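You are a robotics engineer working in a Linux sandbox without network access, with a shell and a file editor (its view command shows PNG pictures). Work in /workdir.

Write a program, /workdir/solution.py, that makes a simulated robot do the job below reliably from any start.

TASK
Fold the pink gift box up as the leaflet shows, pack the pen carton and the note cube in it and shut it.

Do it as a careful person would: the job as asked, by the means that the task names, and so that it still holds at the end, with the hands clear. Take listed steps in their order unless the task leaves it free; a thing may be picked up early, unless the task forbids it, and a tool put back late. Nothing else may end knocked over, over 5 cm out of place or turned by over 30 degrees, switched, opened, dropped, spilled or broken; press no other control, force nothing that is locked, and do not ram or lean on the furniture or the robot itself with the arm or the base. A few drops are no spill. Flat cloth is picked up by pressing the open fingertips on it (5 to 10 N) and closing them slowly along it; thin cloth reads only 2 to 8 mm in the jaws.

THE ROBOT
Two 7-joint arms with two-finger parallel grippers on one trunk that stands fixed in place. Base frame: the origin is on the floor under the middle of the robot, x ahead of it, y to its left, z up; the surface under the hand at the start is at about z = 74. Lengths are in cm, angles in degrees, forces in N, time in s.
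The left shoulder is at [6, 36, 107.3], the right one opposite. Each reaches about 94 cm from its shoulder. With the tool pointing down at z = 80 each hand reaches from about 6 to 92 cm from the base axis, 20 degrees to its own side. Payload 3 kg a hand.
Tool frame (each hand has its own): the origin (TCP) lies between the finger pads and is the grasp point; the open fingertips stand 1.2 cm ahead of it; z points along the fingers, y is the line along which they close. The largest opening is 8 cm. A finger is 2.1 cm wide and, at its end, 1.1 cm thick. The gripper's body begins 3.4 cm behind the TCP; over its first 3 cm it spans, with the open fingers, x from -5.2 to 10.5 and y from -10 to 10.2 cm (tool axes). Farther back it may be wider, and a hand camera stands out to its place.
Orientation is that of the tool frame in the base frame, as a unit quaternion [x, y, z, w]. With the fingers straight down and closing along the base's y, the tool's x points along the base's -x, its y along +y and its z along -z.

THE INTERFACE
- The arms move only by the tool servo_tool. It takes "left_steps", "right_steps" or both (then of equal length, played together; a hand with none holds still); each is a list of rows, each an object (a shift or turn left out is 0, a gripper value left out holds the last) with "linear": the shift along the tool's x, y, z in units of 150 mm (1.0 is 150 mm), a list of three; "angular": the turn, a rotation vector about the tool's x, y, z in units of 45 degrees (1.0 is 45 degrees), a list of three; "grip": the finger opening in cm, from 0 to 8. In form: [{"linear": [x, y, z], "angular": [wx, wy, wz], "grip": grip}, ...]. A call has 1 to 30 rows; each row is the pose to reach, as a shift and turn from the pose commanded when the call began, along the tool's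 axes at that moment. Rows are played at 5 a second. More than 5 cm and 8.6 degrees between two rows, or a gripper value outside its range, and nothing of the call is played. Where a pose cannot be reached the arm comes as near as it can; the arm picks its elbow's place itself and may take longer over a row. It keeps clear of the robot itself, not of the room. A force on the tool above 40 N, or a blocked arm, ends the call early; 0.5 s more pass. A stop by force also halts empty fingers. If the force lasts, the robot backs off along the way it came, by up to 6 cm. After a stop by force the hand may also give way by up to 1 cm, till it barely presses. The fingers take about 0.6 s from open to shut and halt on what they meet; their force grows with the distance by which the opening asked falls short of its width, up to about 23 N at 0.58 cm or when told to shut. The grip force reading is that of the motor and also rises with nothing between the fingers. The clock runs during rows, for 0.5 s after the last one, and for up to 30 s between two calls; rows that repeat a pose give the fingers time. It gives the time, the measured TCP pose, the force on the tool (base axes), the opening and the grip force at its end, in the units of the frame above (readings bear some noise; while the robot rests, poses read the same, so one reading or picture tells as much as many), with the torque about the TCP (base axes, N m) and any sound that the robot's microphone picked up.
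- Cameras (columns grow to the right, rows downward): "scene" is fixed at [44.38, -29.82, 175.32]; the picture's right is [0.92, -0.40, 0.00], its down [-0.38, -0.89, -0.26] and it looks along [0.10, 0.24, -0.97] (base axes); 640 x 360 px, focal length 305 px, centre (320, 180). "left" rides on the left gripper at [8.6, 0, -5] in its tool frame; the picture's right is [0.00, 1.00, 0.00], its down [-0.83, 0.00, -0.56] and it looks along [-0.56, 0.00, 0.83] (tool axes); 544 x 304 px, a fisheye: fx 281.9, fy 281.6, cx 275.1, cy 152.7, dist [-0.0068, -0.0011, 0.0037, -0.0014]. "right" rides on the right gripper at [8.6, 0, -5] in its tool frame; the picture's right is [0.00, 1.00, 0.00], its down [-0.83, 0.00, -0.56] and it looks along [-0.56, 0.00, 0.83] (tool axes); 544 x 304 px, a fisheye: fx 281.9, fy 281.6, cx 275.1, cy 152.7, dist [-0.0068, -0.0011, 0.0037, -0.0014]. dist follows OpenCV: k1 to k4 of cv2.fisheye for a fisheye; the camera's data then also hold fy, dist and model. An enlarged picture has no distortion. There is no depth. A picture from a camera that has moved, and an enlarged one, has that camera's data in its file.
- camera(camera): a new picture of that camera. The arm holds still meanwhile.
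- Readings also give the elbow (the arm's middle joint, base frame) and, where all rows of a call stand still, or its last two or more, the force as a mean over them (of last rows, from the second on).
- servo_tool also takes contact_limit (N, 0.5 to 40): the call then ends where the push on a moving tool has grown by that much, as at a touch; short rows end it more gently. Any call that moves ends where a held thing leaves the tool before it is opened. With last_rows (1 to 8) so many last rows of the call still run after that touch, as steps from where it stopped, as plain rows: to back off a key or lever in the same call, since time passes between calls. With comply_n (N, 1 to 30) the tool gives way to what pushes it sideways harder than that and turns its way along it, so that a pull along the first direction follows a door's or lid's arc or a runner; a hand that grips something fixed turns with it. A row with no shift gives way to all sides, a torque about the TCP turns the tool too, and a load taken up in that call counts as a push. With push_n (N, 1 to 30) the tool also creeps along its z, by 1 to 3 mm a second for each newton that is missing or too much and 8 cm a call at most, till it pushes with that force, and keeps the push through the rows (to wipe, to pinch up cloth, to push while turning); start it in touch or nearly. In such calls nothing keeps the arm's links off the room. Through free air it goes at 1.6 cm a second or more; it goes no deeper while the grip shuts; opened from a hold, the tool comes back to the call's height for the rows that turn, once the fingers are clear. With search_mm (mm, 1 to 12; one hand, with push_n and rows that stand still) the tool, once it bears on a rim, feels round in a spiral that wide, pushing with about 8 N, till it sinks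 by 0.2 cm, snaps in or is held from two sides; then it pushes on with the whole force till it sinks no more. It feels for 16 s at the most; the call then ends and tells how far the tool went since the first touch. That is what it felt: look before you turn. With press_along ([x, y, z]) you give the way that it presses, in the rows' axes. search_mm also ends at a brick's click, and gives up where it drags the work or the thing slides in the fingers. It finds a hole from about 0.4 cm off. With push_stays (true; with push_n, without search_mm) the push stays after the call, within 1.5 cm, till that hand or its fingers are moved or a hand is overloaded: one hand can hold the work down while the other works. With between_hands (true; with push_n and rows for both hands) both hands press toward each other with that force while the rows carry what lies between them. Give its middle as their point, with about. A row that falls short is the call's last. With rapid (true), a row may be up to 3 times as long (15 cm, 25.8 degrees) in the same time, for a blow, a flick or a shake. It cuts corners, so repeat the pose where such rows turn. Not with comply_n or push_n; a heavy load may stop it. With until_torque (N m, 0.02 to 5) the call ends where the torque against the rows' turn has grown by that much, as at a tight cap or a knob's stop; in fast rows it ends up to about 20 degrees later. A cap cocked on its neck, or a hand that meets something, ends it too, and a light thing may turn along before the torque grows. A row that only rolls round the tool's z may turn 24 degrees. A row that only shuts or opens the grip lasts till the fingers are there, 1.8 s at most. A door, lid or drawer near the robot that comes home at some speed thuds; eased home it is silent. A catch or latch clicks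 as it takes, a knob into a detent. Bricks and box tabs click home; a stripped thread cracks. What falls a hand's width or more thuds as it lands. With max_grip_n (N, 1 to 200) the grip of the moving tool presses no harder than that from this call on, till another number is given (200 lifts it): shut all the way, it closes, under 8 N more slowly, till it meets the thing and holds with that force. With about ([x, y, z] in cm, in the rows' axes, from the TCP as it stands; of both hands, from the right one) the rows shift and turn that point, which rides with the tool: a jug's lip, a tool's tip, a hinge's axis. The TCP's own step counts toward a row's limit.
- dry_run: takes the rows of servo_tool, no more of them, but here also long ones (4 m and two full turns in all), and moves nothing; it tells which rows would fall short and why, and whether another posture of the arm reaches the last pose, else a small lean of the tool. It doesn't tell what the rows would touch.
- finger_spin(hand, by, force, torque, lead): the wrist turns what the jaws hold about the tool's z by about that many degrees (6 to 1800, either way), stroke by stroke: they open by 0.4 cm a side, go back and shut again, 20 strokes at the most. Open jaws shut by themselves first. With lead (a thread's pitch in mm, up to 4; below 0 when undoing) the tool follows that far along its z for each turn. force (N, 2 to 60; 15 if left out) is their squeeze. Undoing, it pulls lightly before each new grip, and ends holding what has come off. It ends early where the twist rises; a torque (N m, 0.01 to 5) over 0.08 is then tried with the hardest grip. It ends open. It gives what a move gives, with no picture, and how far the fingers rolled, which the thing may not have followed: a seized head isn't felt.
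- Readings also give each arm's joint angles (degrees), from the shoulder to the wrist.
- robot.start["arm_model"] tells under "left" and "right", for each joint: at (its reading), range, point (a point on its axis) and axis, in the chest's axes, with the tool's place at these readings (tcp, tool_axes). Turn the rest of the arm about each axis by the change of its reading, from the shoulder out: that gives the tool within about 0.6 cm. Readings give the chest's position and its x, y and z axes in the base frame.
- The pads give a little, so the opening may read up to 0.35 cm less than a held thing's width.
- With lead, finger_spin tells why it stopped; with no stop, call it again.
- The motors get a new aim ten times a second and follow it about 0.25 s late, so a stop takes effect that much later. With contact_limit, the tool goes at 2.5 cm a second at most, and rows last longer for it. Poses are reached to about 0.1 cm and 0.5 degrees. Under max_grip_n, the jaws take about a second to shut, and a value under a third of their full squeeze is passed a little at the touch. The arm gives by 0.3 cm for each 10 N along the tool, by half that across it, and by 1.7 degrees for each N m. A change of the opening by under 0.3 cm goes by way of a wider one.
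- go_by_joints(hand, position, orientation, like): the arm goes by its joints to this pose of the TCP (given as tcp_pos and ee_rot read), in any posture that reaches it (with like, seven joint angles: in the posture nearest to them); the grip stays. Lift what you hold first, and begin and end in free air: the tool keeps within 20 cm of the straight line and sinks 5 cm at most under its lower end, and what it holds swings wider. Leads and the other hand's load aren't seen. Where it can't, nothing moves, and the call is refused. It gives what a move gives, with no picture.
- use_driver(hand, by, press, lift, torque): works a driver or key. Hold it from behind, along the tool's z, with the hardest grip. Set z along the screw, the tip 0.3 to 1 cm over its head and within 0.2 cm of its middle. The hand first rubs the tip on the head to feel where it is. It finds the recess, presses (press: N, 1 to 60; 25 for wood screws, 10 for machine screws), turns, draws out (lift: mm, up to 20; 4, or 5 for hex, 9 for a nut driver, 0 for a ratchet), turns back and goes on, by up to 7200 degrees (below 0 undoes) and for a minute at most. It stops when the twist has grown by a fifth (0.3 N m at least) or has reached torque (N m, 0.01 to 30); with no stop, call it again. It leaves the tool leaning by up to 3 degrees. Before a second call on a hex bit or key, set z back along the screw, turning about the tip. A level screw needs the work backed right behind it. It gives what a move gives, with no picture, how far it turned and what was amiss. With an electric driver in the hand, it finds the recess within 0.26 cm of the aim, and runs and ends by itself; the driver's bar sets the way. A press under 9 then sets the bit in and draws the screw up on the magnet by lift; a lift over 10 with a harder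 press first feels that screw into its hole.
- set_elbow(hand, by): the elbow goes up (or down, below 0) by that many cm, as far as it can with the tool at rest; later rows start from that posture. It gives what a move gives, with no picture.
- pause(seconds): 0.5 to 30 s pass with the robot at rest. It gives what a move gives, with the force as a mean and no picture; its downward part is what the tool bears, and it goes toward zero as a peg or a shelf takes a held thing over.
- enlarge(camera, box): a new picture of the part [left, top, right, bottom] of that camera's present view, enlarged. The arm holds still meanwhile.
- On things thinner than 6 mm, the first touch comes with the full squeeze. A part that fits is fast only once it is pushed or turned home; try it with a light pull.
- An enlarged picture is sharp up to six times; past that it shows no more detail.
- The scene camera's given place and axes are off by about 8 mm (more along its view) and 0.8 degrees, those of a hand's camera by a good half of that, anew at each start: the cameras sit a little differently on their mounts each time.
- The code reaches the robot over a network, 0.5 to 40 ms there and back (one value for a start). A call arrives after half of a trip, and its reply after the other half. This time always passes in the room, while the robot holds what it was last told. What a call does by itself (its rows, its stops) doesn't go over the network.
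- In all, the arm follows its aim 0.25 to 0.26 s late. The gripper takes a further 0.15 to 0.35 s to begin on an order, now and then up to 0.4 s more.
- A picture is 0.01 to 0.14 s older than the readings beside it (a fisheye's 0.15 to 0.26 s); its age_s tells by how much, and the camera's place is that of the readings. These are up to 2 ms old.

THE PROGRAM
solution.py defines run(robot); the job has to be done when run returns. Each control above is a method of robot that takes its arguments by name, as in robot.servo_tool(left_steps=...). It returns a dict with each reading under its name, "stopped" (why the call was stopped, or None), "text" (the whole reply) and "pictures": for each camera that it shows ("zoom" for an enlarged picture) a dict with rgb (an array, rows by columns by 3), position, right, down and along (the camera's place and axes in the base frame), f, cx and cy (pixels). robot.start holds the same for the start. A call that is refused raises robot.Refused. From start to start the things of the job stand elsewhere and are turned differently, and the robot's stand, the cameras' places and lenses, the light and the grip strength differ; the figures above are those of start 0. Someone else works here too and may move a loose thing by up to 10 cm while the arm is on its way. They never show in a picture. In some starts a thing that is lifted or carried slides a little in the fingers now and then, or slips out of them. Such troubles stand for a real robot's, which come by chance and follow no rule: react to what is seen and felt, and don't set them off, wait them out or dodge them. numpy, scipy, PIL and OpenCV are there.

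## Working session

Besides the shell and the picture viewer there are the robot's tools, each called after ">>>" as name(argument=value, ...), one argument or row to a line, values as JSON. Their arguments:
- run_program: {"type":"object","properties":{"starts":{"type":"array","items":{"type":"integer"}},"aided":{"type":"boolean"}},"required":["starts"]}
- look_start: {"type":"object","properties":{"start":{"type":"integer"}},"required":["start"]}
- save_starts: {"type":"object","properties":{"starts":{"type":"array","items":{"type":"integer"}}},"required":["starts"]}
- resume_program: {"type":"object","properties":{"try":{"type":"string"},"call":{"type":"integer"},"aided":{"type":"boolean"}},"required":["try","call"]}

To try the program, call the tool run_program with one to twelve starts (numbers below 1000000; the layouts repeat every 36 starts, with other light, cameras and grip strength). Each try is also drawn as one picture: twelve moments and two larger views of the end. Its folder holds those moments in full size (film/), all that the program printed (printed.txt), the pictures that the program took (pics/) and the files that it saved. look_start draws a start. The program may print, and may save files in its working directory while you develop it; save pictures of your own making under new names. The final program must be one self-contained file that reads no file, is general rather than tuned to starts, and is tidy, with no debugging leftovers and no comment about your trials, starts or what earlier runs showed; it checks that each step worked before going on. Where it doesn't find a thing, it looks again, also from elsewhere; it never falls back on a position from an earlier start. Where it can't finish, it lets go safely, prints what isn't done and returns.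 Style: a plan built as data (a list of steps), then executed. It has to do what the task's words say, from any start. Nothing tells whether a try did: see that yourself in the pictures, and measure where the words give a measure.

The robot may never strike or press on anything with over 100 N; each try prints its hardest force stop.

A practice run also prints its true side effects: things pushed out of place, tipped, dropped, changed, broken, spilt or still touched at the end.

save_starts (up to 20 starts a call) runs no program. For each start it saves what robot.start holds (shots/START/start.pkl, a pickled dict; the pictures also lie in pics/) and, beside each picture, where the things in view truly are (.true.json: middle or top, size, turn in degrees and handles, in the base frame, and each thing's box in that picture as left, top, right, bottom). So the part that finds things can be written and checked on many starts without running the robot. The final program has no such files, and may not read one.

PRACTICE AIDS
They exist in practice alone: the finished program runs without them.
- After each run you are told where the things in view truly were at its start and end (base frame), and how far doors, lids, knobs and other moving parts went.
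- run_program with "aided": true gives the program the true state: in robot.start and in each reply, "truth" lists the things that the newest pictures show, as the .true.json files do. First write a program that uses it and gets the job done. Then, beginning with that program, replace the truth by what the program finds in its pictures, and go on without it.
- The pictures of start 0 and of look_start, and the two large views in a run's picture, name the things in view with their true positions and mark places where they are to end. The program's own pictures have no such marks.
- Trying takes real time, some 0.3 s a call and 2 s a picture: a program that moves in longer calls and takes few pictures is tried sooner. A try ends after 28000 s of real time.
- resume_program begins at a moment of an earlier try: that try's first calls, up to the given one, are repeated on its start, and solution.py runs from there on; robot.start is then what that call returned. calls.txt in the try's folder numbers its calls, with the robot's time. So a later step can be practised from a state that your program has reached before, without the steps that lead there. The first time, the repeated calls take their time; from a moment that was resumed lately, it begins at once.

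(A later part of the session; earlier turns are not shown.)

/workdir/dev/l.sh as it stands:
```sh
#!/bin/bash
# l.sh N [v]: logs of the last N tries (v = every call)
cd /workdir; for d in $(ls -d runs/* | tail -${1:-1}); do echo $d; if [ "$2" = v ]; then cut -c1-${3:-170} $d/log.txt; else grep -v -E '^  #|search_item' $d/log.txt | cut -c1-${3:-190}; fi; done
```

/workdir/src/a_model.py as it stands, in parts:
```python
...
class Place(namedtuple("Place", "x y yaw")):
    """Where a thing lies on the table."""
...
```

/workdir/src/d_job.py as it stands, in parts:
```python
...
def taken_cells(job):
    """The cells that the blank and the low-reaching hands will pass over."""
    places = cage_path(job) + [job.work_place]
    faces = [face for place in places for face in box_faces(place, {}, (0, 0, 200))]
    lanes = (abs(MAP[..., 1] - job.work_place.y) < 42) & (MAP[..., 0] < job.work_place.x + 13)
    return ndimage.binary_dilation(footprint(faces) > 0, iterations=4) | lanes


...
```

```bash
cd /workdir; ls runs | tail -12; cat dev/geo.py dev/ik.py
```

```text
047_start8
048_start8
049_start8
050_start8
051_start8
052_start8
053_start0
053_start26
053_start4
054_start0
054_start26
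054_start30
import numpy as np,cv2,sys
sys.path.insert(0,'/workdir/dev')
exec(open('/workdir/dev/lib0.py').read()); exec(open('/workdir/dev/st1.py').read())
def hinge(p,ax,a):
    T=np.eye(4); R=Rot.from_rotvec(np.array(ax,float)*np.radians(a)).as_matrix(); T[:3,:3]=R; T[:3,3]=np.array(p)-R@np.array(p); return T
def panels(A):
    g=lambda k:A.get(k,0); I=np.eye(4); I[2,3]=.15; out={}
    rc=lambda u,a,b:[(-u,a),(u,a),(u,b),(-u,b)]
    F=I@hinge((0,-5.9,0),(-1,0,0),g('fw')); B=I@hinge((0,5.9,0),(1,0,0),g('bw')); L=B@hinge((0,11.4,0),(1,0,0),g('l')); T=L@hinge((0,22.85,0),(1,0,0),g('tf'))
    out['floor']=(I,rc(9.83,-5.9,5.9)); out['fw']=(F,rc(9.49,-11.4,-5.9)); out['bw']=(B,rc(9.49,5.9,11.4)); out['l']=(L,rc(8.7,11.4,22.85))
    out['tf']=(T,[(-8.2,22.85),(8.2,22.85),(8.2,26.5),(7,27.75),(-7,27.75),(-8.2,26.5)])
    for n,s in (('l',-1),('r',1)):
        ax=(0,-s,0); m=lambda P,t=1:[(s*u,t*v) for u,v in P]
        ear=[(9.49,6.15),(14.9,6.15),(14.8,9.7),(12.4,11.1),(9.49,11.2)]
        out[n+'fe']=(F@hinge((s*9.49,0,0),ax,g(n+'fe')),m(ear,-1)); out[n+'be']=(B@hinge((s*9.49,0,0),ax,g(n+'be')),m(ear))
        out[n+'lw']=(L@hinge((s*8.7,0,0),ax,g(n+'lw')),m([(8.7,11.7),(10.3,12.5),(11.7,14),(13.1,16.5),(13.2,20.6),(8.7,22.3)]))
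        O=I@hinge((s*9.83,0,0),ax,g(n+'ow')); W=O@hinge((s*15.33,0,0),ax,g(n+'wt')); N=W@hinge((s*16,0,0),ax,g(n+'iw'))
        out[n+'ow']=(O,m([(9.83,-5.9),(15.33,-5.9),(15.33,5.9),(9.83,5.9)])); out[n+'wt']=(W,m([(15.33,-5.9),(16,-5.6),(16,5.6),(15.33,5.9)]))
        out[n+'iw']=(N,m([(16,-5.6),(21.5,-5.3),(21.5,5.3),(16,5.6)]))
    return out
def blk(x,y,z,st=.6):
    ax=[np.linspace(a,b,max(2,int(np.ceil(abs(b-a)/st))+1)) for a,b in (x,y,z)]
    G=np.stack(np.meshgrid(*ax,indexing='ij'),-1); k=np.zeros(G.shape[:3],bool); k[[0,-1]]=1; k[:,[0,-1]]=1; k[:,:,[0,-1]]=1
    return G[k]
def hand(g):
    H={}
    tip=blk((-1.05,1.05),(g/2,g/2+1.1),(-.6,1.2),.3); arm=blk((-1.05,1.05),(0,1.2),(-3.4,-.6),.3); arm[:,1]+=g/2+np.clip((-.6-arm[:,2])*.95,0,1.4)
    H['tip']=np.vstack([tip,tip*[1,-1,1]]); H['finger']=np.vstack([arm,arm*[1,-1,1]])
    H['body']=blk((-1.9,1.9),(-10.1,10.1),(-10.5,-3.4)); H['black']=blk((-5.2,-2.7),(-1.7,1.7),(-8,-4.4))
    H['cam']=np.vstack([Ry(-34).apply(blk((-1.5,1.5),(-1.5,1.5),(-1.5,1.5)))+[9.3,0,-6.5],np.linspace((3,0,-9.3),(8.4,0,-7.2),10)])
    a,z=np.meshgrid(np.linspace(0,6.28,36),np.linspace(-28,-11,18)); H['wrist']=np.vstack([np.stack([4.4*np.cos(a),4.4*np.sin(a),z],-1).reshape(-1,3),Rz(-135).apply(blk((3,9),(-2,2),(-14.5,-11)))])
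    return H
def pdist(P,T,poly):
    Q=(P-T[:3,3])@T[:3,:3]; V=np.array(poly,float); E=np.roll(V,-1,0)-V
    d=Q[:,None,:2]-V; t=np.clip((d*E).sum(-1)/(E*E).sum(-1),0,1); e=np.linalg.norm(d-t[...,None]*E,axis=-1).min(1)
    c=E[:,0]*d[...,1]-E[:,1]*d[...,0]; e[(c>=0).all(1)|(c<=0).all(1)]=0
    return np.hypot(e,Q[:,2])-.15
def place(p,R,g,off=(0,0,1.2)):
    return {k:R.apply(P-np.array(off))+np.array(p) for k,P in hand(g).items()}
def clear(p,R,g,A,off=(0,0,1.2),lim=1.0,other=None):
    H=place(p,R,g,off); out=[]
    for k,P in H.items():
        if P[:,2].min()<lim and k not in('tip',): out.append(f'{k}/table {P[:,2].min():.1f}')
        for n,(T,poly) in panels(A).items():
            d=pdist(P,T,poly).min()
            if d<(lim if k not in ('tip','finger') else .25): out.append(f'{k}/{n} {d:.1f}')
    if other:
        from scipy.spatial import cKDTree
        out.append('hands %.1f'%cKDTree(np.vstack(list(other.values()))).query(np.vstack(list(H.values())))[0].min())
    return ', '.join(out)
def draw(A,hands,name='/tmp/m.png',s=12):
    ims=[]
    for ax in ((0,1),(0,2),(1,2)):
        im=np.full((480,600,3),255,np.uint8); o=np.array([300,300 if ax[1]==1 else 420])
        px=lambda P:(P[:,ax]*[s,-s]+o).astype(np.int32)
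        for H,c in zip(hands,((200,100,0),(0,150,0),(0,0,0))):
            for P in H.values():
                for q in px(P): cv2.circle(im,tuple(map(int,q)),0,c,-1)
        for T,poly in panels(A).values():
            P=np.c_[np.array(poly),np.zeros(len(poly))]@T[:3,:3].T+T[:3,3]; cv2.polylines(im,[px(P)],True,(120,0,220),1)
        ims.append(im)
    cv2.imwrite(name,np.hstack(ims))
import numpy as np,pickle
from scipy.spatial.transform import Rotation as Rot
from scipy.optimize import least_squares
S=pickle.load(open('/workdir/shots/0/start.pkl','rb'))
M=S['arm_model']; CH=np.array([0,0,107.3])
def rod(a,t):
    K=np.array([[0,-a[2],a[1]],[a[2],0,-a[0]],[-a[1],a[0],0]]); return np.eye(3)+np.sin(t)*K+(1-np.cos(t))*K@K
def fk(h,q):
    m=M[h]; R=np.eye(3); t=np.zeros(3); pts=[]; ax=[]
    for i in range(7):
        a=np.array(m['axis'][i]); a=a/np.linalg.norm(a); p=np.array(m['point'][i])
        pts.append(R@p+t+CH); ax.append(R@a)
        r=rod(a,np.radians(q[i]-m['at'][i])); t=R@(p-r@p)+t; R=R@r
    return R@np.array(m['tcp'])+t+CH,R@np.array(m['tool_axes']).T,np.array(pts),np.array(ax)
def step(h,q,p,R,n=30,null=.3):
    rg=np.array(M[h]['range'],float); mid=rg.mean(1); half=(rg[:,1]-rg[:,0])/2; q=np.array(q,float)
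    for k in range(n):
        P,Q,pts,ax=fk(h,q)
        e=np.r_[(p-P)/30,Rot.from_matrix(R@Q.T).as_rotvec()]
        J=np.vstack([np.cross(ax,P-pts).T/30,ax.T]); Jp=J.T@np.linalg.inv(J@J.T+1e-3*np.eye(6))
        x=(q-mid)/half; g=-x**7*null
        dq=Jp@e+(np.eye(7)-np.linalg.pinv(J)@J)@g
        q=np.clip(q+np.degrees(np.clip(dq,-.2,.2)),rg[:,0]+2,rg[:,1]-2)
    P,Q,pts,ax=fk(h,q)
    return q,np.linalg.norm(P-p),np.degrees(Rot.from_matrix(R@Q.T).magnitude()),pts
def follow(h,poses,q=None):
    q=M[h]['at'] if q is None else q; out=[]
    for p,R in poses:
        P,Q,_,_=fk(h,q); rv=Rot.from_matrix(Q.T@R.as_matrix()).as_rotvec()
        for k in range(1,9): q,e,a,pts=step(h,q,P+(p-P)*k/8,Q@Rot.from_rotvec(rv*k/8).as_matrix(),4 if k<8 else 15)
        out.append((q,e,a,pts))
    return out
```

```bash
cd /workdir; grep -n "^def " dev/st1.py dev/lib0.py | cut -c1-150
```

```text
dev/st1.py:1:def away(lean): 
dev/st1.py:3:def vert(x): return frame([0,0,-1],x=[x[0],x[1],0])
dev/st1.py:4:def wall(a,sg=1):
dev/st1.py:6:def farc(b,a,p0,s=1.3,d=0,u=0):
dev/st1.py:11:def garc(b,a,u,sg,r=3.6,g=None,dz=0):
dev/st1.py:13:def stageA1(b):
dev/st1.py:16:def stageA2(b):
dev/st1.py:31:def stageA3(b):
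dev/st1.py:39:def stageB1(b):
dev/st1.py:43:def lift(b,th,a,u=7.5,r=3.6,sg=1,dz=.15,g=None):
dev/st1.py:45:def outw(sg,lean):
dev/st1.py:47:def chain(b,th,u=0,d=0):
dev/st1.py:50:def stageB2(b):
dev/st1.py:60:def stageB3(b):
dev/st1.py:66:def hands(sg): return ('left','right') if sg<0 else ('right','left')
dev/st1.py:67:def anch(b,sg,a,th=0,dz=0,g=None,r=3.6,u=5.5,lean=12):
dev/st1.py:70:def earpt(sg,t,e,wa,r=3.7,h=1.7):
dev/st1.py:73:def earpose(b,sg,t,e,wa,g):
dev/st1.py:76:def stageB4(b):
dev/st1.py:80:def grab(b,sg,a0,a1):
dev/st1.py:83:def ears(b,sg,bw=76):
dev/st1.py:93:def ears(b,sg,bw=76):
dev/st1.py:105:def sarc(b,sg,a,p=45,s=1.5,v=-3.3):
dev/st1.py:110:def raiseflap(b,sg):
dev/st1.py:117:def dpose(b,sg,pad,z,g=4.6,v=0): return b.pose((sg*(pad+g/2),v,z),D,g=g)
dev/st1.py:118:def roll(b,sg):
dev/st1.py:131:def edge(b,a,d=0):
dev/st1.py:133:def stageB2(b):
dev/st1.py:148:def stageB3(b):
dev/st1.py:151:def ears(b,sg,bw=76):
dev/st1.py:162:def raiseflap(b,sg):
dev/st1.py:169:def knee(b,sg):
dev/st1.py:175:def lidup(b,sg):
dev/st1.py:179:def lock(b,sg):
dev/st1.py:189:def ears2(b,sg,bw=76):
dev/st1.py:202:def lock2(b,sg):
dev/st1.py:210:def Dt(t): c,s=cs(t); return frame([0,s,-c],x=[0,-1,0])
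dev/st1.py:211:def wing(b,sg,hold=6,gend=0):
dev/st1.py:220:def fgrip(b,sg,lam,t,r=1.2,g=None,u=5):
dev/st1.py:223:def pick(b,h,name,psi0,z,g0,sym):
dev/st1.py:229:def pack(b):
dev/st1.py:241:def flapfold(b,sg=-1):
dev/st1.py:250:def cup(b,sg,phi,th,a,c,u=0):
dev/st1.py:254:def close(b,sg=-1):
dev/st1.py:268:def fgrip(b,sg,lam,t,r=1.4,g=None,u=4,lean=12):
dev/st1.py:271:def flap2(b,sg=-1):
dev/st1.py:281:def flap3(b,sg,hv=6.2,hold=1):
dev/st1.py:289:def lidpush(b,phi,r,lean=15,u=0,d=0):
dev/st1.py:293:def flappush(b,phi,th,c0=3.8,p=35,d=0):
dev/st1.py:297:def close2(b,F='right',B='left'):
dev/st1.py:313:def sync(b,*hs):
dev/st1.py:315:def flap2(b,sg=-1):
dev/st1.py:323:def pick(b,h,name,psi0,z,g0,sym,lean=0):
dev/st1.py:328:def pack(b):
dev/st1.py:338:def close2(b,F='right',B='left'):
dev/st1.py:359:def close3(b,F='right',B='left'):
dev/lib0.py:4:def unit(v):
dev/lib0.py:6:def frame(z,x=None,y=None):
dev/lib0.py:14:def Rx(a): return Rot.from_euler('x',a,degrees=True)
dev/lib0.py:15:def Ry(a): return Rot.from_euler('y',a,degrees=True)
dev/lib0.py:16:def Rz(a): return Rot.from_euler('z',a,degrees=True)
dev/lib0.py:17:def split(h,R):
dev/lib0.py:23:def join(a): return Rot.from_rotvec([a[0],a[1],0],degrees=True)*Rz(-a[2])*DOWN
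dev/lib0.py:24:def log(*a):
dev/lib0.py:112:def cs(a): return np.cos(np.radians(a)),np.sin(np.radians(a))
dev/lib0.py:114:def side(sg,pit):
dev/lib0.py:116:def front(pit):
```

```bash
cd /workdir; sed -n 1,5p dev/st1.py; sed -n 66,69p dev/st1.py; sed -n 205,222p dev/st1.py; sed -n 266,400p dev/st1.py; dev/l.sh 2 | tail -50
```

```text
def away(lean): 
    c,s=cs(lean); return frame([0,-s,-c],x=[0,1,0])
def vert(x): return frame([0,0,-1],x=[x[0],x[1],0])
def wall(a,sg=1):
    c,s=cs(a); return frame([0,c,-s],x=[sg,0,0])
def hands(sg): return ('left','right') if sg<0 else ('right','left')
def anch(b,sg,a,th=0,dz=0,g=None,r=3.6,u=5.5,lean=12):
    c,s=cs(th); c2,s2=cs(th+a)
    return b.pose((-sg*u,5.9-11.8*c-r*c2,.15+dz+11.8*s+r*s2),wall(th+a,-sg)*Ry(-lean),off=(0,0,0),g=g)
    if r['stopped']: return
    b.go(**{W:[dpose(b,sg,10.5-g,2.6,g,v=-1) for g in(4,3.5,3,3,3)]}); b.angles()
    b.go(**{W:[dpose(b,sg,7.4,1.1,3,v=-1)]},v=.3,contact_limit=10); b.angles()
    b.go(**{W:[b.pose((sg*9.3,-1,1.1),D,g=0)]*12}); b.angles()
    b.go(**{W:[b.pose((sg*9.4,-1,1.1),D,g=3)]*5}); b.angles()
def Dt(t): c,s=cs(t); return frame([0,s,-c],x=[0,-1,0])
def wing(b,sg,hold=6,gend=0):
    W,A=hands(sg); S=side(sg,35); g=5.5
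    def F(u,v,z,g=g): return b.pose((sg*(u+.6),v+1.1+g/2,z),S,g=g)
    b.go(**{W:[b.pose((sg*22,6,14),S,g=g),F(18,8.2,11.5),F(12.3,8.2,11.5)]}); b.J(W); b.cam(W); b.angles()
    for seg in (((12.3,6,11.5),(12.2,4.6,11.5)),((11.8,3.4,11.5),(11,2.4,11.8)),((9.9,1.8,12.4),(8.6,1.8,13)),((7.4,2,13),(6.3,2.3,13))):
        b.go(**{W:[F(*x) for x in seg]+[(None,)]},v=.7); b.angles()
    b.go(**{W:[b.pose((sg*6.9,6.3,13),S,g=x) for x in (5,4,3,2,gend,gend,gend,gend,gend)]}); b.angles()
    b.note(b.r.pause(seconds=hold)); b.angles(); log(b.last[W+'_finger_gap'])
    b.go(**{W:[b.pose((sg*6.9,5,13),S,g=5)]*3+[b.pose((sg*16,5,16),S)]},v=2); b.cam(W); b.angles()
def fgrip(b,sg,lam,t,r=1.2,g=None,u=5):
    c,s=cs(lam); ct,st=cs(t); Hv=np.interp(lam,(80,90),(6.42,5.95))
    return b.pose((sg*u,Hv+11.45*c-r*st,5.63+11.45*s+r*ct),wall(90-t,sg),g=g)
    b.go(**{W:[b.rel(W,(0,0,10))]},v=1); b.cam(W); b.angles()
    b.note(b.r.pause(seconds=10)); b.cam(W); b.angles()
def fgrip(b,sg,lam,t,r=1.4,g=None,u=4,lean=12):
    c,s=cs(lam); ct,st=cs(t); Hv=np.interp(lam,(80,90),(6.42,5.95))
    return b.pose((sg*u,Hv+11.45*c-r*st,5.63+11.45*s+r*ct),wall(90-t,sg)*Ry(-lean),g=g)
def flap2(b,sg=-1):
    W,A=hands(sg); f=lambda *a,**k: fgrip(b,sg,*a,**k); an=lambda **k: anch(b,sg,88,u=2.5,lean=15,**k)
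    b.jump(A,b.pose((-sg*26,-8,22),D),HOME[A])
    b.go(**{A:[b.pose((-sg*12,-14,18),vert((-sg,0)),g=3),an(r=9),an(r=4.5)]},v=3); b.go(**{A:[an(r=4.5,g=0)]*5+[an(r=4.5,dz=-.4)]*2})
    b.jump(W,b.pose((sg*24,4,28),D),HOME[W]); b.go(**{W:[b.pose((sg*16,10,28),vert((sg,0)),g=7),f(60,-14,r=8,g=7),f(60,-14)]}); b.J(W)
    b.go(**{W:[f(60,-14,g=0)]*6}); b.cam('scene'); b.angles()
    for seg in (((55,-10),(50,-5),(45,0)),((40,6),(35,12),(30,18)),((26,24),(22,30),(20,35))):
        b.go(**{W:[f(*x) for x in seg]+[(None,)]}); b.angles()
    b.J(W); b.note(b.r.pause(seconds=2)); b.cam('scene')
    b.go(**{W:[f(35,30),f(50,25),f(65,25),f(78,35),f(78,35),f(58,25),f(58,25,g=5),(None,),(None,),f(58,25,r=9)]},v=2); b.cam(W); b.angles()
def flap3(b,sg,hv=6.2,hold=1):
    W,A=hands(sg); V=vert((sg,0)); S=side(-sg,35); g=3.8
    def O(v,z,g=g): return b.pose((sg*1,v+hv-6.2+1.1+g/2,z),V,g=g)
    b.go(**{W:[b.pose((sg*10,-8,26),V,g=g),b.pose((sg*3,11,26),V),O(8,20.3)]}); b.J(W)
    for seg in (((6.5,20.3),(5.6,20.3),(4.7,20)),((4,19.5),(3.4,18.85),(2.6,18.1)),((2,17.23),(2.05,16.3),(2.15,15.3)),((2.2,14.5),(2.2,13.8))):
        b.go(**{W:[O(*x) for x in seg]+[(None,)]},v=.7); b.angles()
    b.go(**{W:[b.pose((sg*1,hv+.2-x/2 if x>1 else hv-.15,13.8),V,g=x) for x in (3.2,2.6,2,1.4,0,0,0,0,0)]}); b.angles()
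    b.note(b.r.pause(seconds=hold)); b.angles()
def lidpush(b,phi,r,lean=15,u=0,d=0):
    c,s=cs(phi); H=np.array([np.interp(phi,(95,115),(5.9,6.45)),5.63]); P=H+r*np.array([-c,s])+(.15+d)*np.array([s,c]); cl,sl=cs(lean)
    x=np.array([cl,-sl]); z=np.array([-sl,-cl]); T=P+1.05*x*np.clip((phi-lean)/4,-1,1)+z*np.interp(phi,(90-lean-8,90-lean+5),(0,.9))
    return b.pose((u,T[0],T[1]),away(lean))
def flappush(b,phi,th,c0=3.8,p=35,d=0):
    c,s=cs(phi); cf,sf=cs(phi-th); C=np.array([5.9-11.45*c,5.63+11.45*s]); P=C+c0*np.array([-cf,sf])+(.15+d)*np.array([sf,cf]); cp,sp=cs(p)
    T=P-1.05*np.array([sp,cp])*np.clip((th-phi-(90-p))/5,-1,1)
    return b.pose((0,T[0],T[1]),front(p))
def close2(b,F='right',B='left'):
    S=front(35)
    b.go(**{F:[b.pose((0,-12,8),S,g=4),b.pose((0,-7.5,6.2),S),b.pose((0,-6.2,5.8),S)]},v=2); b.J(F)
    p=lidpush(b,128,11.45,d=1)
    b.go(**{B:[(p[0]+[0,0,9],p[1],0),p]}); b.J(B); b.cam('scene'); b.angles()
    for seg in (((120,11.45),(110,11.45),(100,11.45),(90,11.45)),((80,11.45),(72,11),(66,9.5),(60,8)),((55,6.5),(50,5.5),(46,5))):
        b.go(**{B:[lidpush(b,*x) for x in seg]+[(None,)]},v=1); b.angles()
    b.go(**{F:[b.pose((0,-7.5,6.5),S),b.pose((0,-11,9),S),b.pose((0,-11,14),S),flappush(b,46,50,d=.5)]},v=2); b.cam(F); b.angles()
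    for seg in (((44,58),(42,66),(40,74)),((38,82),(36,90),(35,98)),((33,104),(29,106,3.6),(25,106,3.4)),((21,106,3.1),(17,104,2.5))):
        b.go(**{F:[flappush(b,*x) for x in seg]+[(None,)],B:[lidpush(b,x[0],5) for x in seg]},v=2); b.angles()
    b.cam(F)
    b.go(**{F:[b.rel(F,(0,-4,3))]},v=1); b.angles()
    b.go(**{B:[lidpush(b,12,5),lidpush(b,-10,5)]},v=.3,contact_limit=15); b.angles()
    b.note(b.r.pause(seconds=3)); b.angles()
    b.go(**{B:[b.rel(B,(0,0,8))]},v=1); b.cam(F); b.angles()
    b.note(b.r.pause(seconds=5)); b.angles()
def sync(b,*hs):
    for h in hs: b.cmd[h]=b.meas(h)
def flap2(b,sg=-1):
    W,A=hands(sg); f=lambda *a,**k: fgrip(b,sg,*a,u=2.5,lean=7,**k)
    b.go(**{W:[b.pose((sg*12,6.3,28),vert((sg,0)),g=5),f(87,0,r=7,g=5),(None,)]}); sync(b,W); b.go(**{W:[f(87,0)]}); b.J(W)
    b.go(**{W:[f(87,0,g=0)]*6}); b.cam('scene'); b.angles()
    for seg in (((80,0),(72,0),(64,0),(56,2)),((48,4),(40,7),(32,10)),((26,13),(20,16),(14,19))):
        b.go(**{W:[f(*x) for x in seg]+[(None,)]}); b.angles()
    b.J(W); b.note(b.r.pause(seconds=1))
    b.go(**{W:[f(28,18),f(42,16),f(54,15),f(54,15,g=4),(None,),(None,),f(54,15,r=9)]},v=2); b.cam(W); b.angles()
def pick(b,h,name,psi0,z,g0,sym,lean=0):
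    t=b.T[name]; c=t['centre']; a=t['yaw']
    Rs=[frame([0,0,-1],x=[*cs(a+k*sym),0]) for k in range(360//sym)]
    R=min(Rs,key=lambda R:abs(split(h,R)[2]-psi0))*Ry(-lean); P=lambda zz:(np.array([c[0],c[1],74+zz])-R.apply([0,0,1.2]),R)
    b.go(**{h:[(*P(14),g0),P(4),(None,)]},say=False); sync(b,h); b.go(**{h:[P(z)]+[(*P(z),0)]*5}); b.go(**{h:[P(12)]},v=3)
def pack(b):
    R=vert((-1,0)); h='left'
    pick(b,h,'pen carton',90,.9,7,180)
    b.go(left=[b.pose((-24,-6,16),R),b.pose((0,-5,12),R),b.pose((0,-2.2,8),R),(None,)],v=3); sync(b,h); b.J(h)
    b.go(left=[b.pose((0,-2.1,3.7),R),(None,)],v=.7); b.cam('scene'); b.angles(); log(b.T['pen carton'])
    b.go(left=[(None,None,4.7)]*4+[b.pose((0,-2.1,6.5),R),b.pose((0,-6,14),R)],v=1.5); b.cam(h); b.angles(); log(b.T['pen carton'])
    b.go(left=[b.pose((-28,-6,18),R)],say=False)
    h='right'; pick(b,h,'note cube',0,1.4,7.6,90,12); R=D*Ry(-12)
    b.go(right=[b.pose((22,-4,14),R),b.pose((0,-2,10),R),b.pose((0,2.7,6),R),(None,)],v=3); sync(b,h); b.go(right=[b.pose((0,2.9,2),R),(None,)],v=.7); b.angles()
    b.go(right=[(None,None,6.5)]*4+[b.pose((0,1.8,7),R),b.pose((0,-6,12),R)],v=3); b.cam(h); b.angles(); log(b.T['note cube'])
def close2(b,F='right',B='left'):
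    S=front(35); f=lambda v,z,g=None: b.pose((0,v,z),S,g=g)
    b.go(**{F:[f(-12,8,4),f(-8,6.4),(None,)]},v=2); sync(b,F); b.go(**{F:[f(-6.2,5.7)]}); b.J(F)
    p=lidpush(b,136,11.45,d=1)
    b.go(**{B:[(p[0]+[0,0,9],p[1],0),p,(None,)]}); sync(b,B); b.J(B); b.cam('scene'); b.angles()
    for seg in (((128,11.45),(120,11.45),(110,11.45),(100,11.45),(90,11.45)),((80,11.45),(72,11),(66,9.5),(60,8)),((55,7),(50,6.3),(46,6))):
        b.go(**{B:[lidpush(b,*x) for x in seg]+[(None,)]},v=1); b.angles()
    b.go(**{F:[f(-7.5,6.1),f(-12,7),f(-13,10.3)]},v=2)
    b.go(**{B:[lidpush(b,38,6),lidpush(b,31,6),(None,)]},v=.5); b.cam(F); b.angles()
    for seg in (((-10,10.3),(-8.5,10.1)),((-7.5,9.7),(-6.5,9.3)),((-5.9,9),(-5.4,8.9))):
        b.go(**{F:[f(*x) for x in seg]+[(None,)]},v=.6); b.angles()
    for seg in (((27,-5.5,8.2),(23,-5.6,7.4)),((19,-5.8,6.7),(15,-5.85,6.1))):
        b.go(**{F:[f(*x[1:]) for x in seg]+[(None,)],B:[lidpush(b,x[0],6) for x in seg]},v=2); b.angles()
    b.cam(F)
    b.go(**{F:[b.rel(F,(0,-3,0)),(None,)]},v=1); b.cam(F); b.angles()
    for a in range(6):
        b.go(**{B:[b.rel(B,(0,0,-.5)),(None,)]},v=.3); b.angles()
        if b.last[B+'_contact_force'][2]>18: break
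    b.note(b.r.pause(seconds=3)); b.angles()
    b.go(**{B:[b.rel(B,(0,0,8))]},v=1); b.cam(F); b.angles()
    b.note(b.r.pause(seconds=10)); b.cam('scene'); b.angles()
def close3(b,F='right',B='left'):
    S=front(35); f=lambda v,z,g=None: b.pose((0,v,z),S,g=g)
    b.go(**{F:[f(-12,8,4),f(-8,6.4),(None,)]},v=2); sync(b,F); b.go(**{F:[f(-6.2,5.7)]}); b.cam(F); b.angles()
    A=away(15)
    b.go(**{B:[b.pose((0,20,24),A,g=0),b.pose((0,17,14),A),(None,)]}); sync(b,B); b.J(B); b.cam('scene'); b.angles()
    for seg in (((128,11.45),(120,11.45),(110,11.45),(100,11.45),(90,11.45)),((80,11.45),(72,11),(66,9.5),(60,8)),((55,7),(50,6.3),(46,6),(40,6),(35,6))):
        b.go(**{B:[lidpush(b,*x) for x in seg]+[(None,)]},v=1); b.angles()
    b.go(**{F:[f(-7.5,6.1),f(-11.5,6.5),f(-11.5,13)]},v=2); b.cam(F); b.angles()
    for seg in (((-8.6,12.6),(-7.6,11.2)),((-6.6,10.2),),((-5.8,9.6),),((-5.2,9.3),)):
        b.go(**{F:[f(*x) for x in seg]+[(None,)]},v=.6); b.angles()
    for seg in (((30,-5.3,8.6),(25,-5.5,7.7)),((20,-5.7,6.9),(15,-5.85,6.2))):
        b.go(**{F:[f(*x[1:]) for x in seg]+[(None,)],B:[lidpush(b,x[0],6) for x in seg]},v=2); b.angles()
    b.cam(F)
    b.go(**{F:[b.rel(F,(0,-3,0)),(None,)]},v=1); b.cam(F); b.angles()
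    for a in range(6):
        b.go(**{B:[b.rel(B,(0,0,-.5)),(None,)]},v=.3); b.angles()
        if b.last[B+'_contact_force'][2]>18: break
    b.note(b.r.pause(seconds=3)); b.angles()
    b.go(**{B:[b.rel(B,(0,0,8))]},v=1); b.cam(F); b.angles()
    b.note(b.r.pause(seconds=10)); b.cam('scene'); b.angles()
runs/054_start26
== 0 look over the table after call 0 t=0 box(59.4, 6.9, 140.0, 0) 
    calibrate [ 59.5   6.8 139.9] err [ 0.1 -0.1 -0.1] share 0.97 [-0.1   0.04 -0.21  0.55 -0.15  0.08] [ 0.3  -0.6   0.4   0.06 -0.14  0.09]
   places [[47.6, 0.0], [47.0, 0.0], [50.0, 0.0]]
== 1 set the pen carton aside after call 10 t=10.1 box(59.4, 6.9, 140.0, 0) 
    fit_item [58.9 30.8 16.6] err [ 0.3 -0.1 -0.4] share 0.89
    fit_item [71.3 30.2 -0.3] err [ 0.1 -0.2 -0.3] share 0.99
== 2 set the note cube aside after call 21 t=37.6 box(59.4, 6.9, 140.0, 0) 
    fit_item [ 59.1 -22.4  38.6] err [ 0.1  0.2 -0.4] share 0.71
    fit_item [ 66.3 -29.3   0.1] err [0.2 0.1 0.1] share 0.74
== 3 slide the flat box to the table's edge after call 32 t=52.8 box(59.4, 6.9, 140.0, 0) 
    fit_box [ 59.4   6.9 140.1] err [-0.   0.   0.1] share 0.73 {}
    fit_box [ 49.6   0.1 -92.1] err [ 0.1 -0.  -0.1] share 0.96 {}
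    fit_box [ 48.2   0.1 -91.8] err [0.1 0.  0.2] share 0.93 {}
== 4 lift the front wall after call 52 t=107.0 box(48.1, 0.1, -92.0, 0) 
    fit_box [ 48.2   0.1 -91.7] err [-0.1 -0.   0.3] share 0.91 {'front': 46}
== 5 bend the back crease after call 67 t=142.4 box(47.1, 0.1, -90.0, 1) bw=1 fw=61
! #72 r[ 7.5 -3.6  9.7] F[ 2.  0. -3.] g0.29 J[ -6  16  41 142 -20  29 -39] right hand out of reach, approached as far as the arm can: row 9 (row 9: the arm would meet the other arm; short b
FAILED 5 bend the back crease Failed("a pose is out of the arm's reach") 
runs/054_start30
== 0 look over the table after call 0 t=0 box(39.9, 9.7, -99.0, 0) 
    calibrate [ 39.9   9.7 -98.7] err [-0.  -0.   0.3] share 0.95 [-0.04 -0.25  0.98 -0.25  0.35  0.5 ] [ 0.24 -0.    0.64  0.01  0.14  0.39]
   places [[36.2, 6.0], [41.5, 6.0], [48.5, 6.0]]
== 1 set the pen carton aside after call 10 t=10.2 box(39.9, 9.7, -99.0, 0) 
    fit_item [50.9 39.9 86.9] err [-0.1  0.  -0.1] share 0.97
    fit_item [64.5 40.  90.5] err [-0.1 -0.  -0.5] share 0.97
== 2 set the note cube aside after call 21 t=39.7 box(39.9, 9.7, -99.0, 0) 
FAILED 2 set the note cube aside Failed('there is no room for the note cube') 
```

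```bash
cd /workdir; ls runs/054_start30 runs/054_start30/pics runs/054_start26 runs/054_start26/film; cat dev/show.py; ls shots | head -50; ls shots/30 shots/30/pics
```

```text
runs/054_start26:
calls.txt
film
film.png
log.txt
pics
printed.txt
solution.py
state_1_10.pkl
state_2_21.pkl
state_3_32.pkl
state_4_52.pkl
state_5_67.pkl

runs/054_start26/film:
00_0s.png
01_10s.png
02_30s.png
03_42s.png
04_56s.png
05_73s.png
06_80s.png
07_93s.png
08_105s.png
09_126s.png
10_142s.png
11_151s.png

runs/054_start30:
calls.txt
film
film.png
log.txt
pics
printed.txt
solution.py
state_1_10.pkl
state_2_21.pkl

runs/054_start30/pics:
000_left.json
000_left.png
000_right.json
000_right.png
000_scene.json
000_scene.png
002_left.json
002_left.png
003_right.json
003_right.png
004_scene.json
004_scene.png
006_left.json
006_left.png
007_right.json
007_right.png
010_left.json
010_left.png
011_right.json
011_right.png
014_left.json
014_left.png
025_left.json
025_left.png
import sys,glob,cv2,numpy as np,os
run=sorted(glob.glob('/workdir/runs/*'),key=os.path.getmtime)[-1]
args=sys.argv[1:]
pat=args[0] if args else '*'
cols=int(args[1]) if len(args)>1 else 3
sc=float(args[2]) if len(args)>2 else 1
f=[x for x in sorted(glob.glob(run+'/pics/*.png')) if not os.path.basename(x).startswith('000') and any(q=='*' or q in os.path.basename(x) for q in pat.split(','))]
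ims=[]
for x in f:
    im=cv2.resize(cv2.imread(x),(int(544*sc),int(304*sc)),interpolation=cv2.INTER_CUBIC if sc>1 else cv2.INTER_AREA)
    cv2.putText(im,os.path.basename(x)[:-4],(3,14),0,.5,(0,255,255),1); ims.append(im)
import re
print(run); print(re.sub(r"'[lr](be|fe|iw|ow|wt)': [0-9.]+,? ?" if 'x' in args else '^$','',open(run+'/log.txt').read())[-7000:] if 'q' not in args else '')
if ims:
    while len(ims)%cols: ims.append(ims[0]*0)
    cv2.imwrite('/tmp/m.png',np.vstack([np.hstack(ims[i:i+cols]) for i in range(0,len(ims),cols)]))
0
1
10
11
12
13
14
15
16
17
18
19
2
20
21
22
23
24
25
26
27
28
29
3
30
31
32
33
34
35
4
5
6
7
8
9
shots/30:
pics
start.pkl

shots/30/pics:
000_left.json
000_left.png
000_left.true.json
000_right.json
000_right.png
000_right.true.json
000_scene.json
000_scene.png
000_scene.true.json
```

```bash
cd /workdir; python3 - <<'E'
import cv2,numpy as np,pickle
exec(open('src/a_model.py').read());exec(open('src/b_vision.py').read());exec(open('src/c_arms.py').read());exec(open('src/d_job.py').read())
S=pickle.load(open('runs/054_start30/state_2_21.pkl','rb'))
class J: pass
j=J(); j.__dict__.update(S)
for k in ('box','edge_place','flat_place','work_place'): setattr(j,k,Place(*S[k]))
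t=taken_cells(j)
im=np.zeros((*t.shape,3),np.uint8); im[j.table]=(90,130,160); im[j.furniture]=(0,0,200); im[t]=im[t]//2+(0,100,0)
im=cv2.resize(im[::-1,::-1],None,fx=2,fy=2,interpolation=cv2.INTER_NEAREST)
a=cv2.imread('runs/054_start30/pics/004_scene.png'); b=cv2.imread('runs/054_start26/film/11_151s.png'); b=cv2.resize(b,(640,int(b.shape[0]*640/b.shape[1])))
cv2.imwrite('/tmp/m.png',np.vstack([im,a,b])); print(S['items'])
E
```

```text
{'pen carton': (np.float64(64.5355409114702), np.float64(39.95904963093034), np.float64(90.50828641757315)), 'note cube': (np.float64(51.5), np.float64(-27.0), 12.0)}
```

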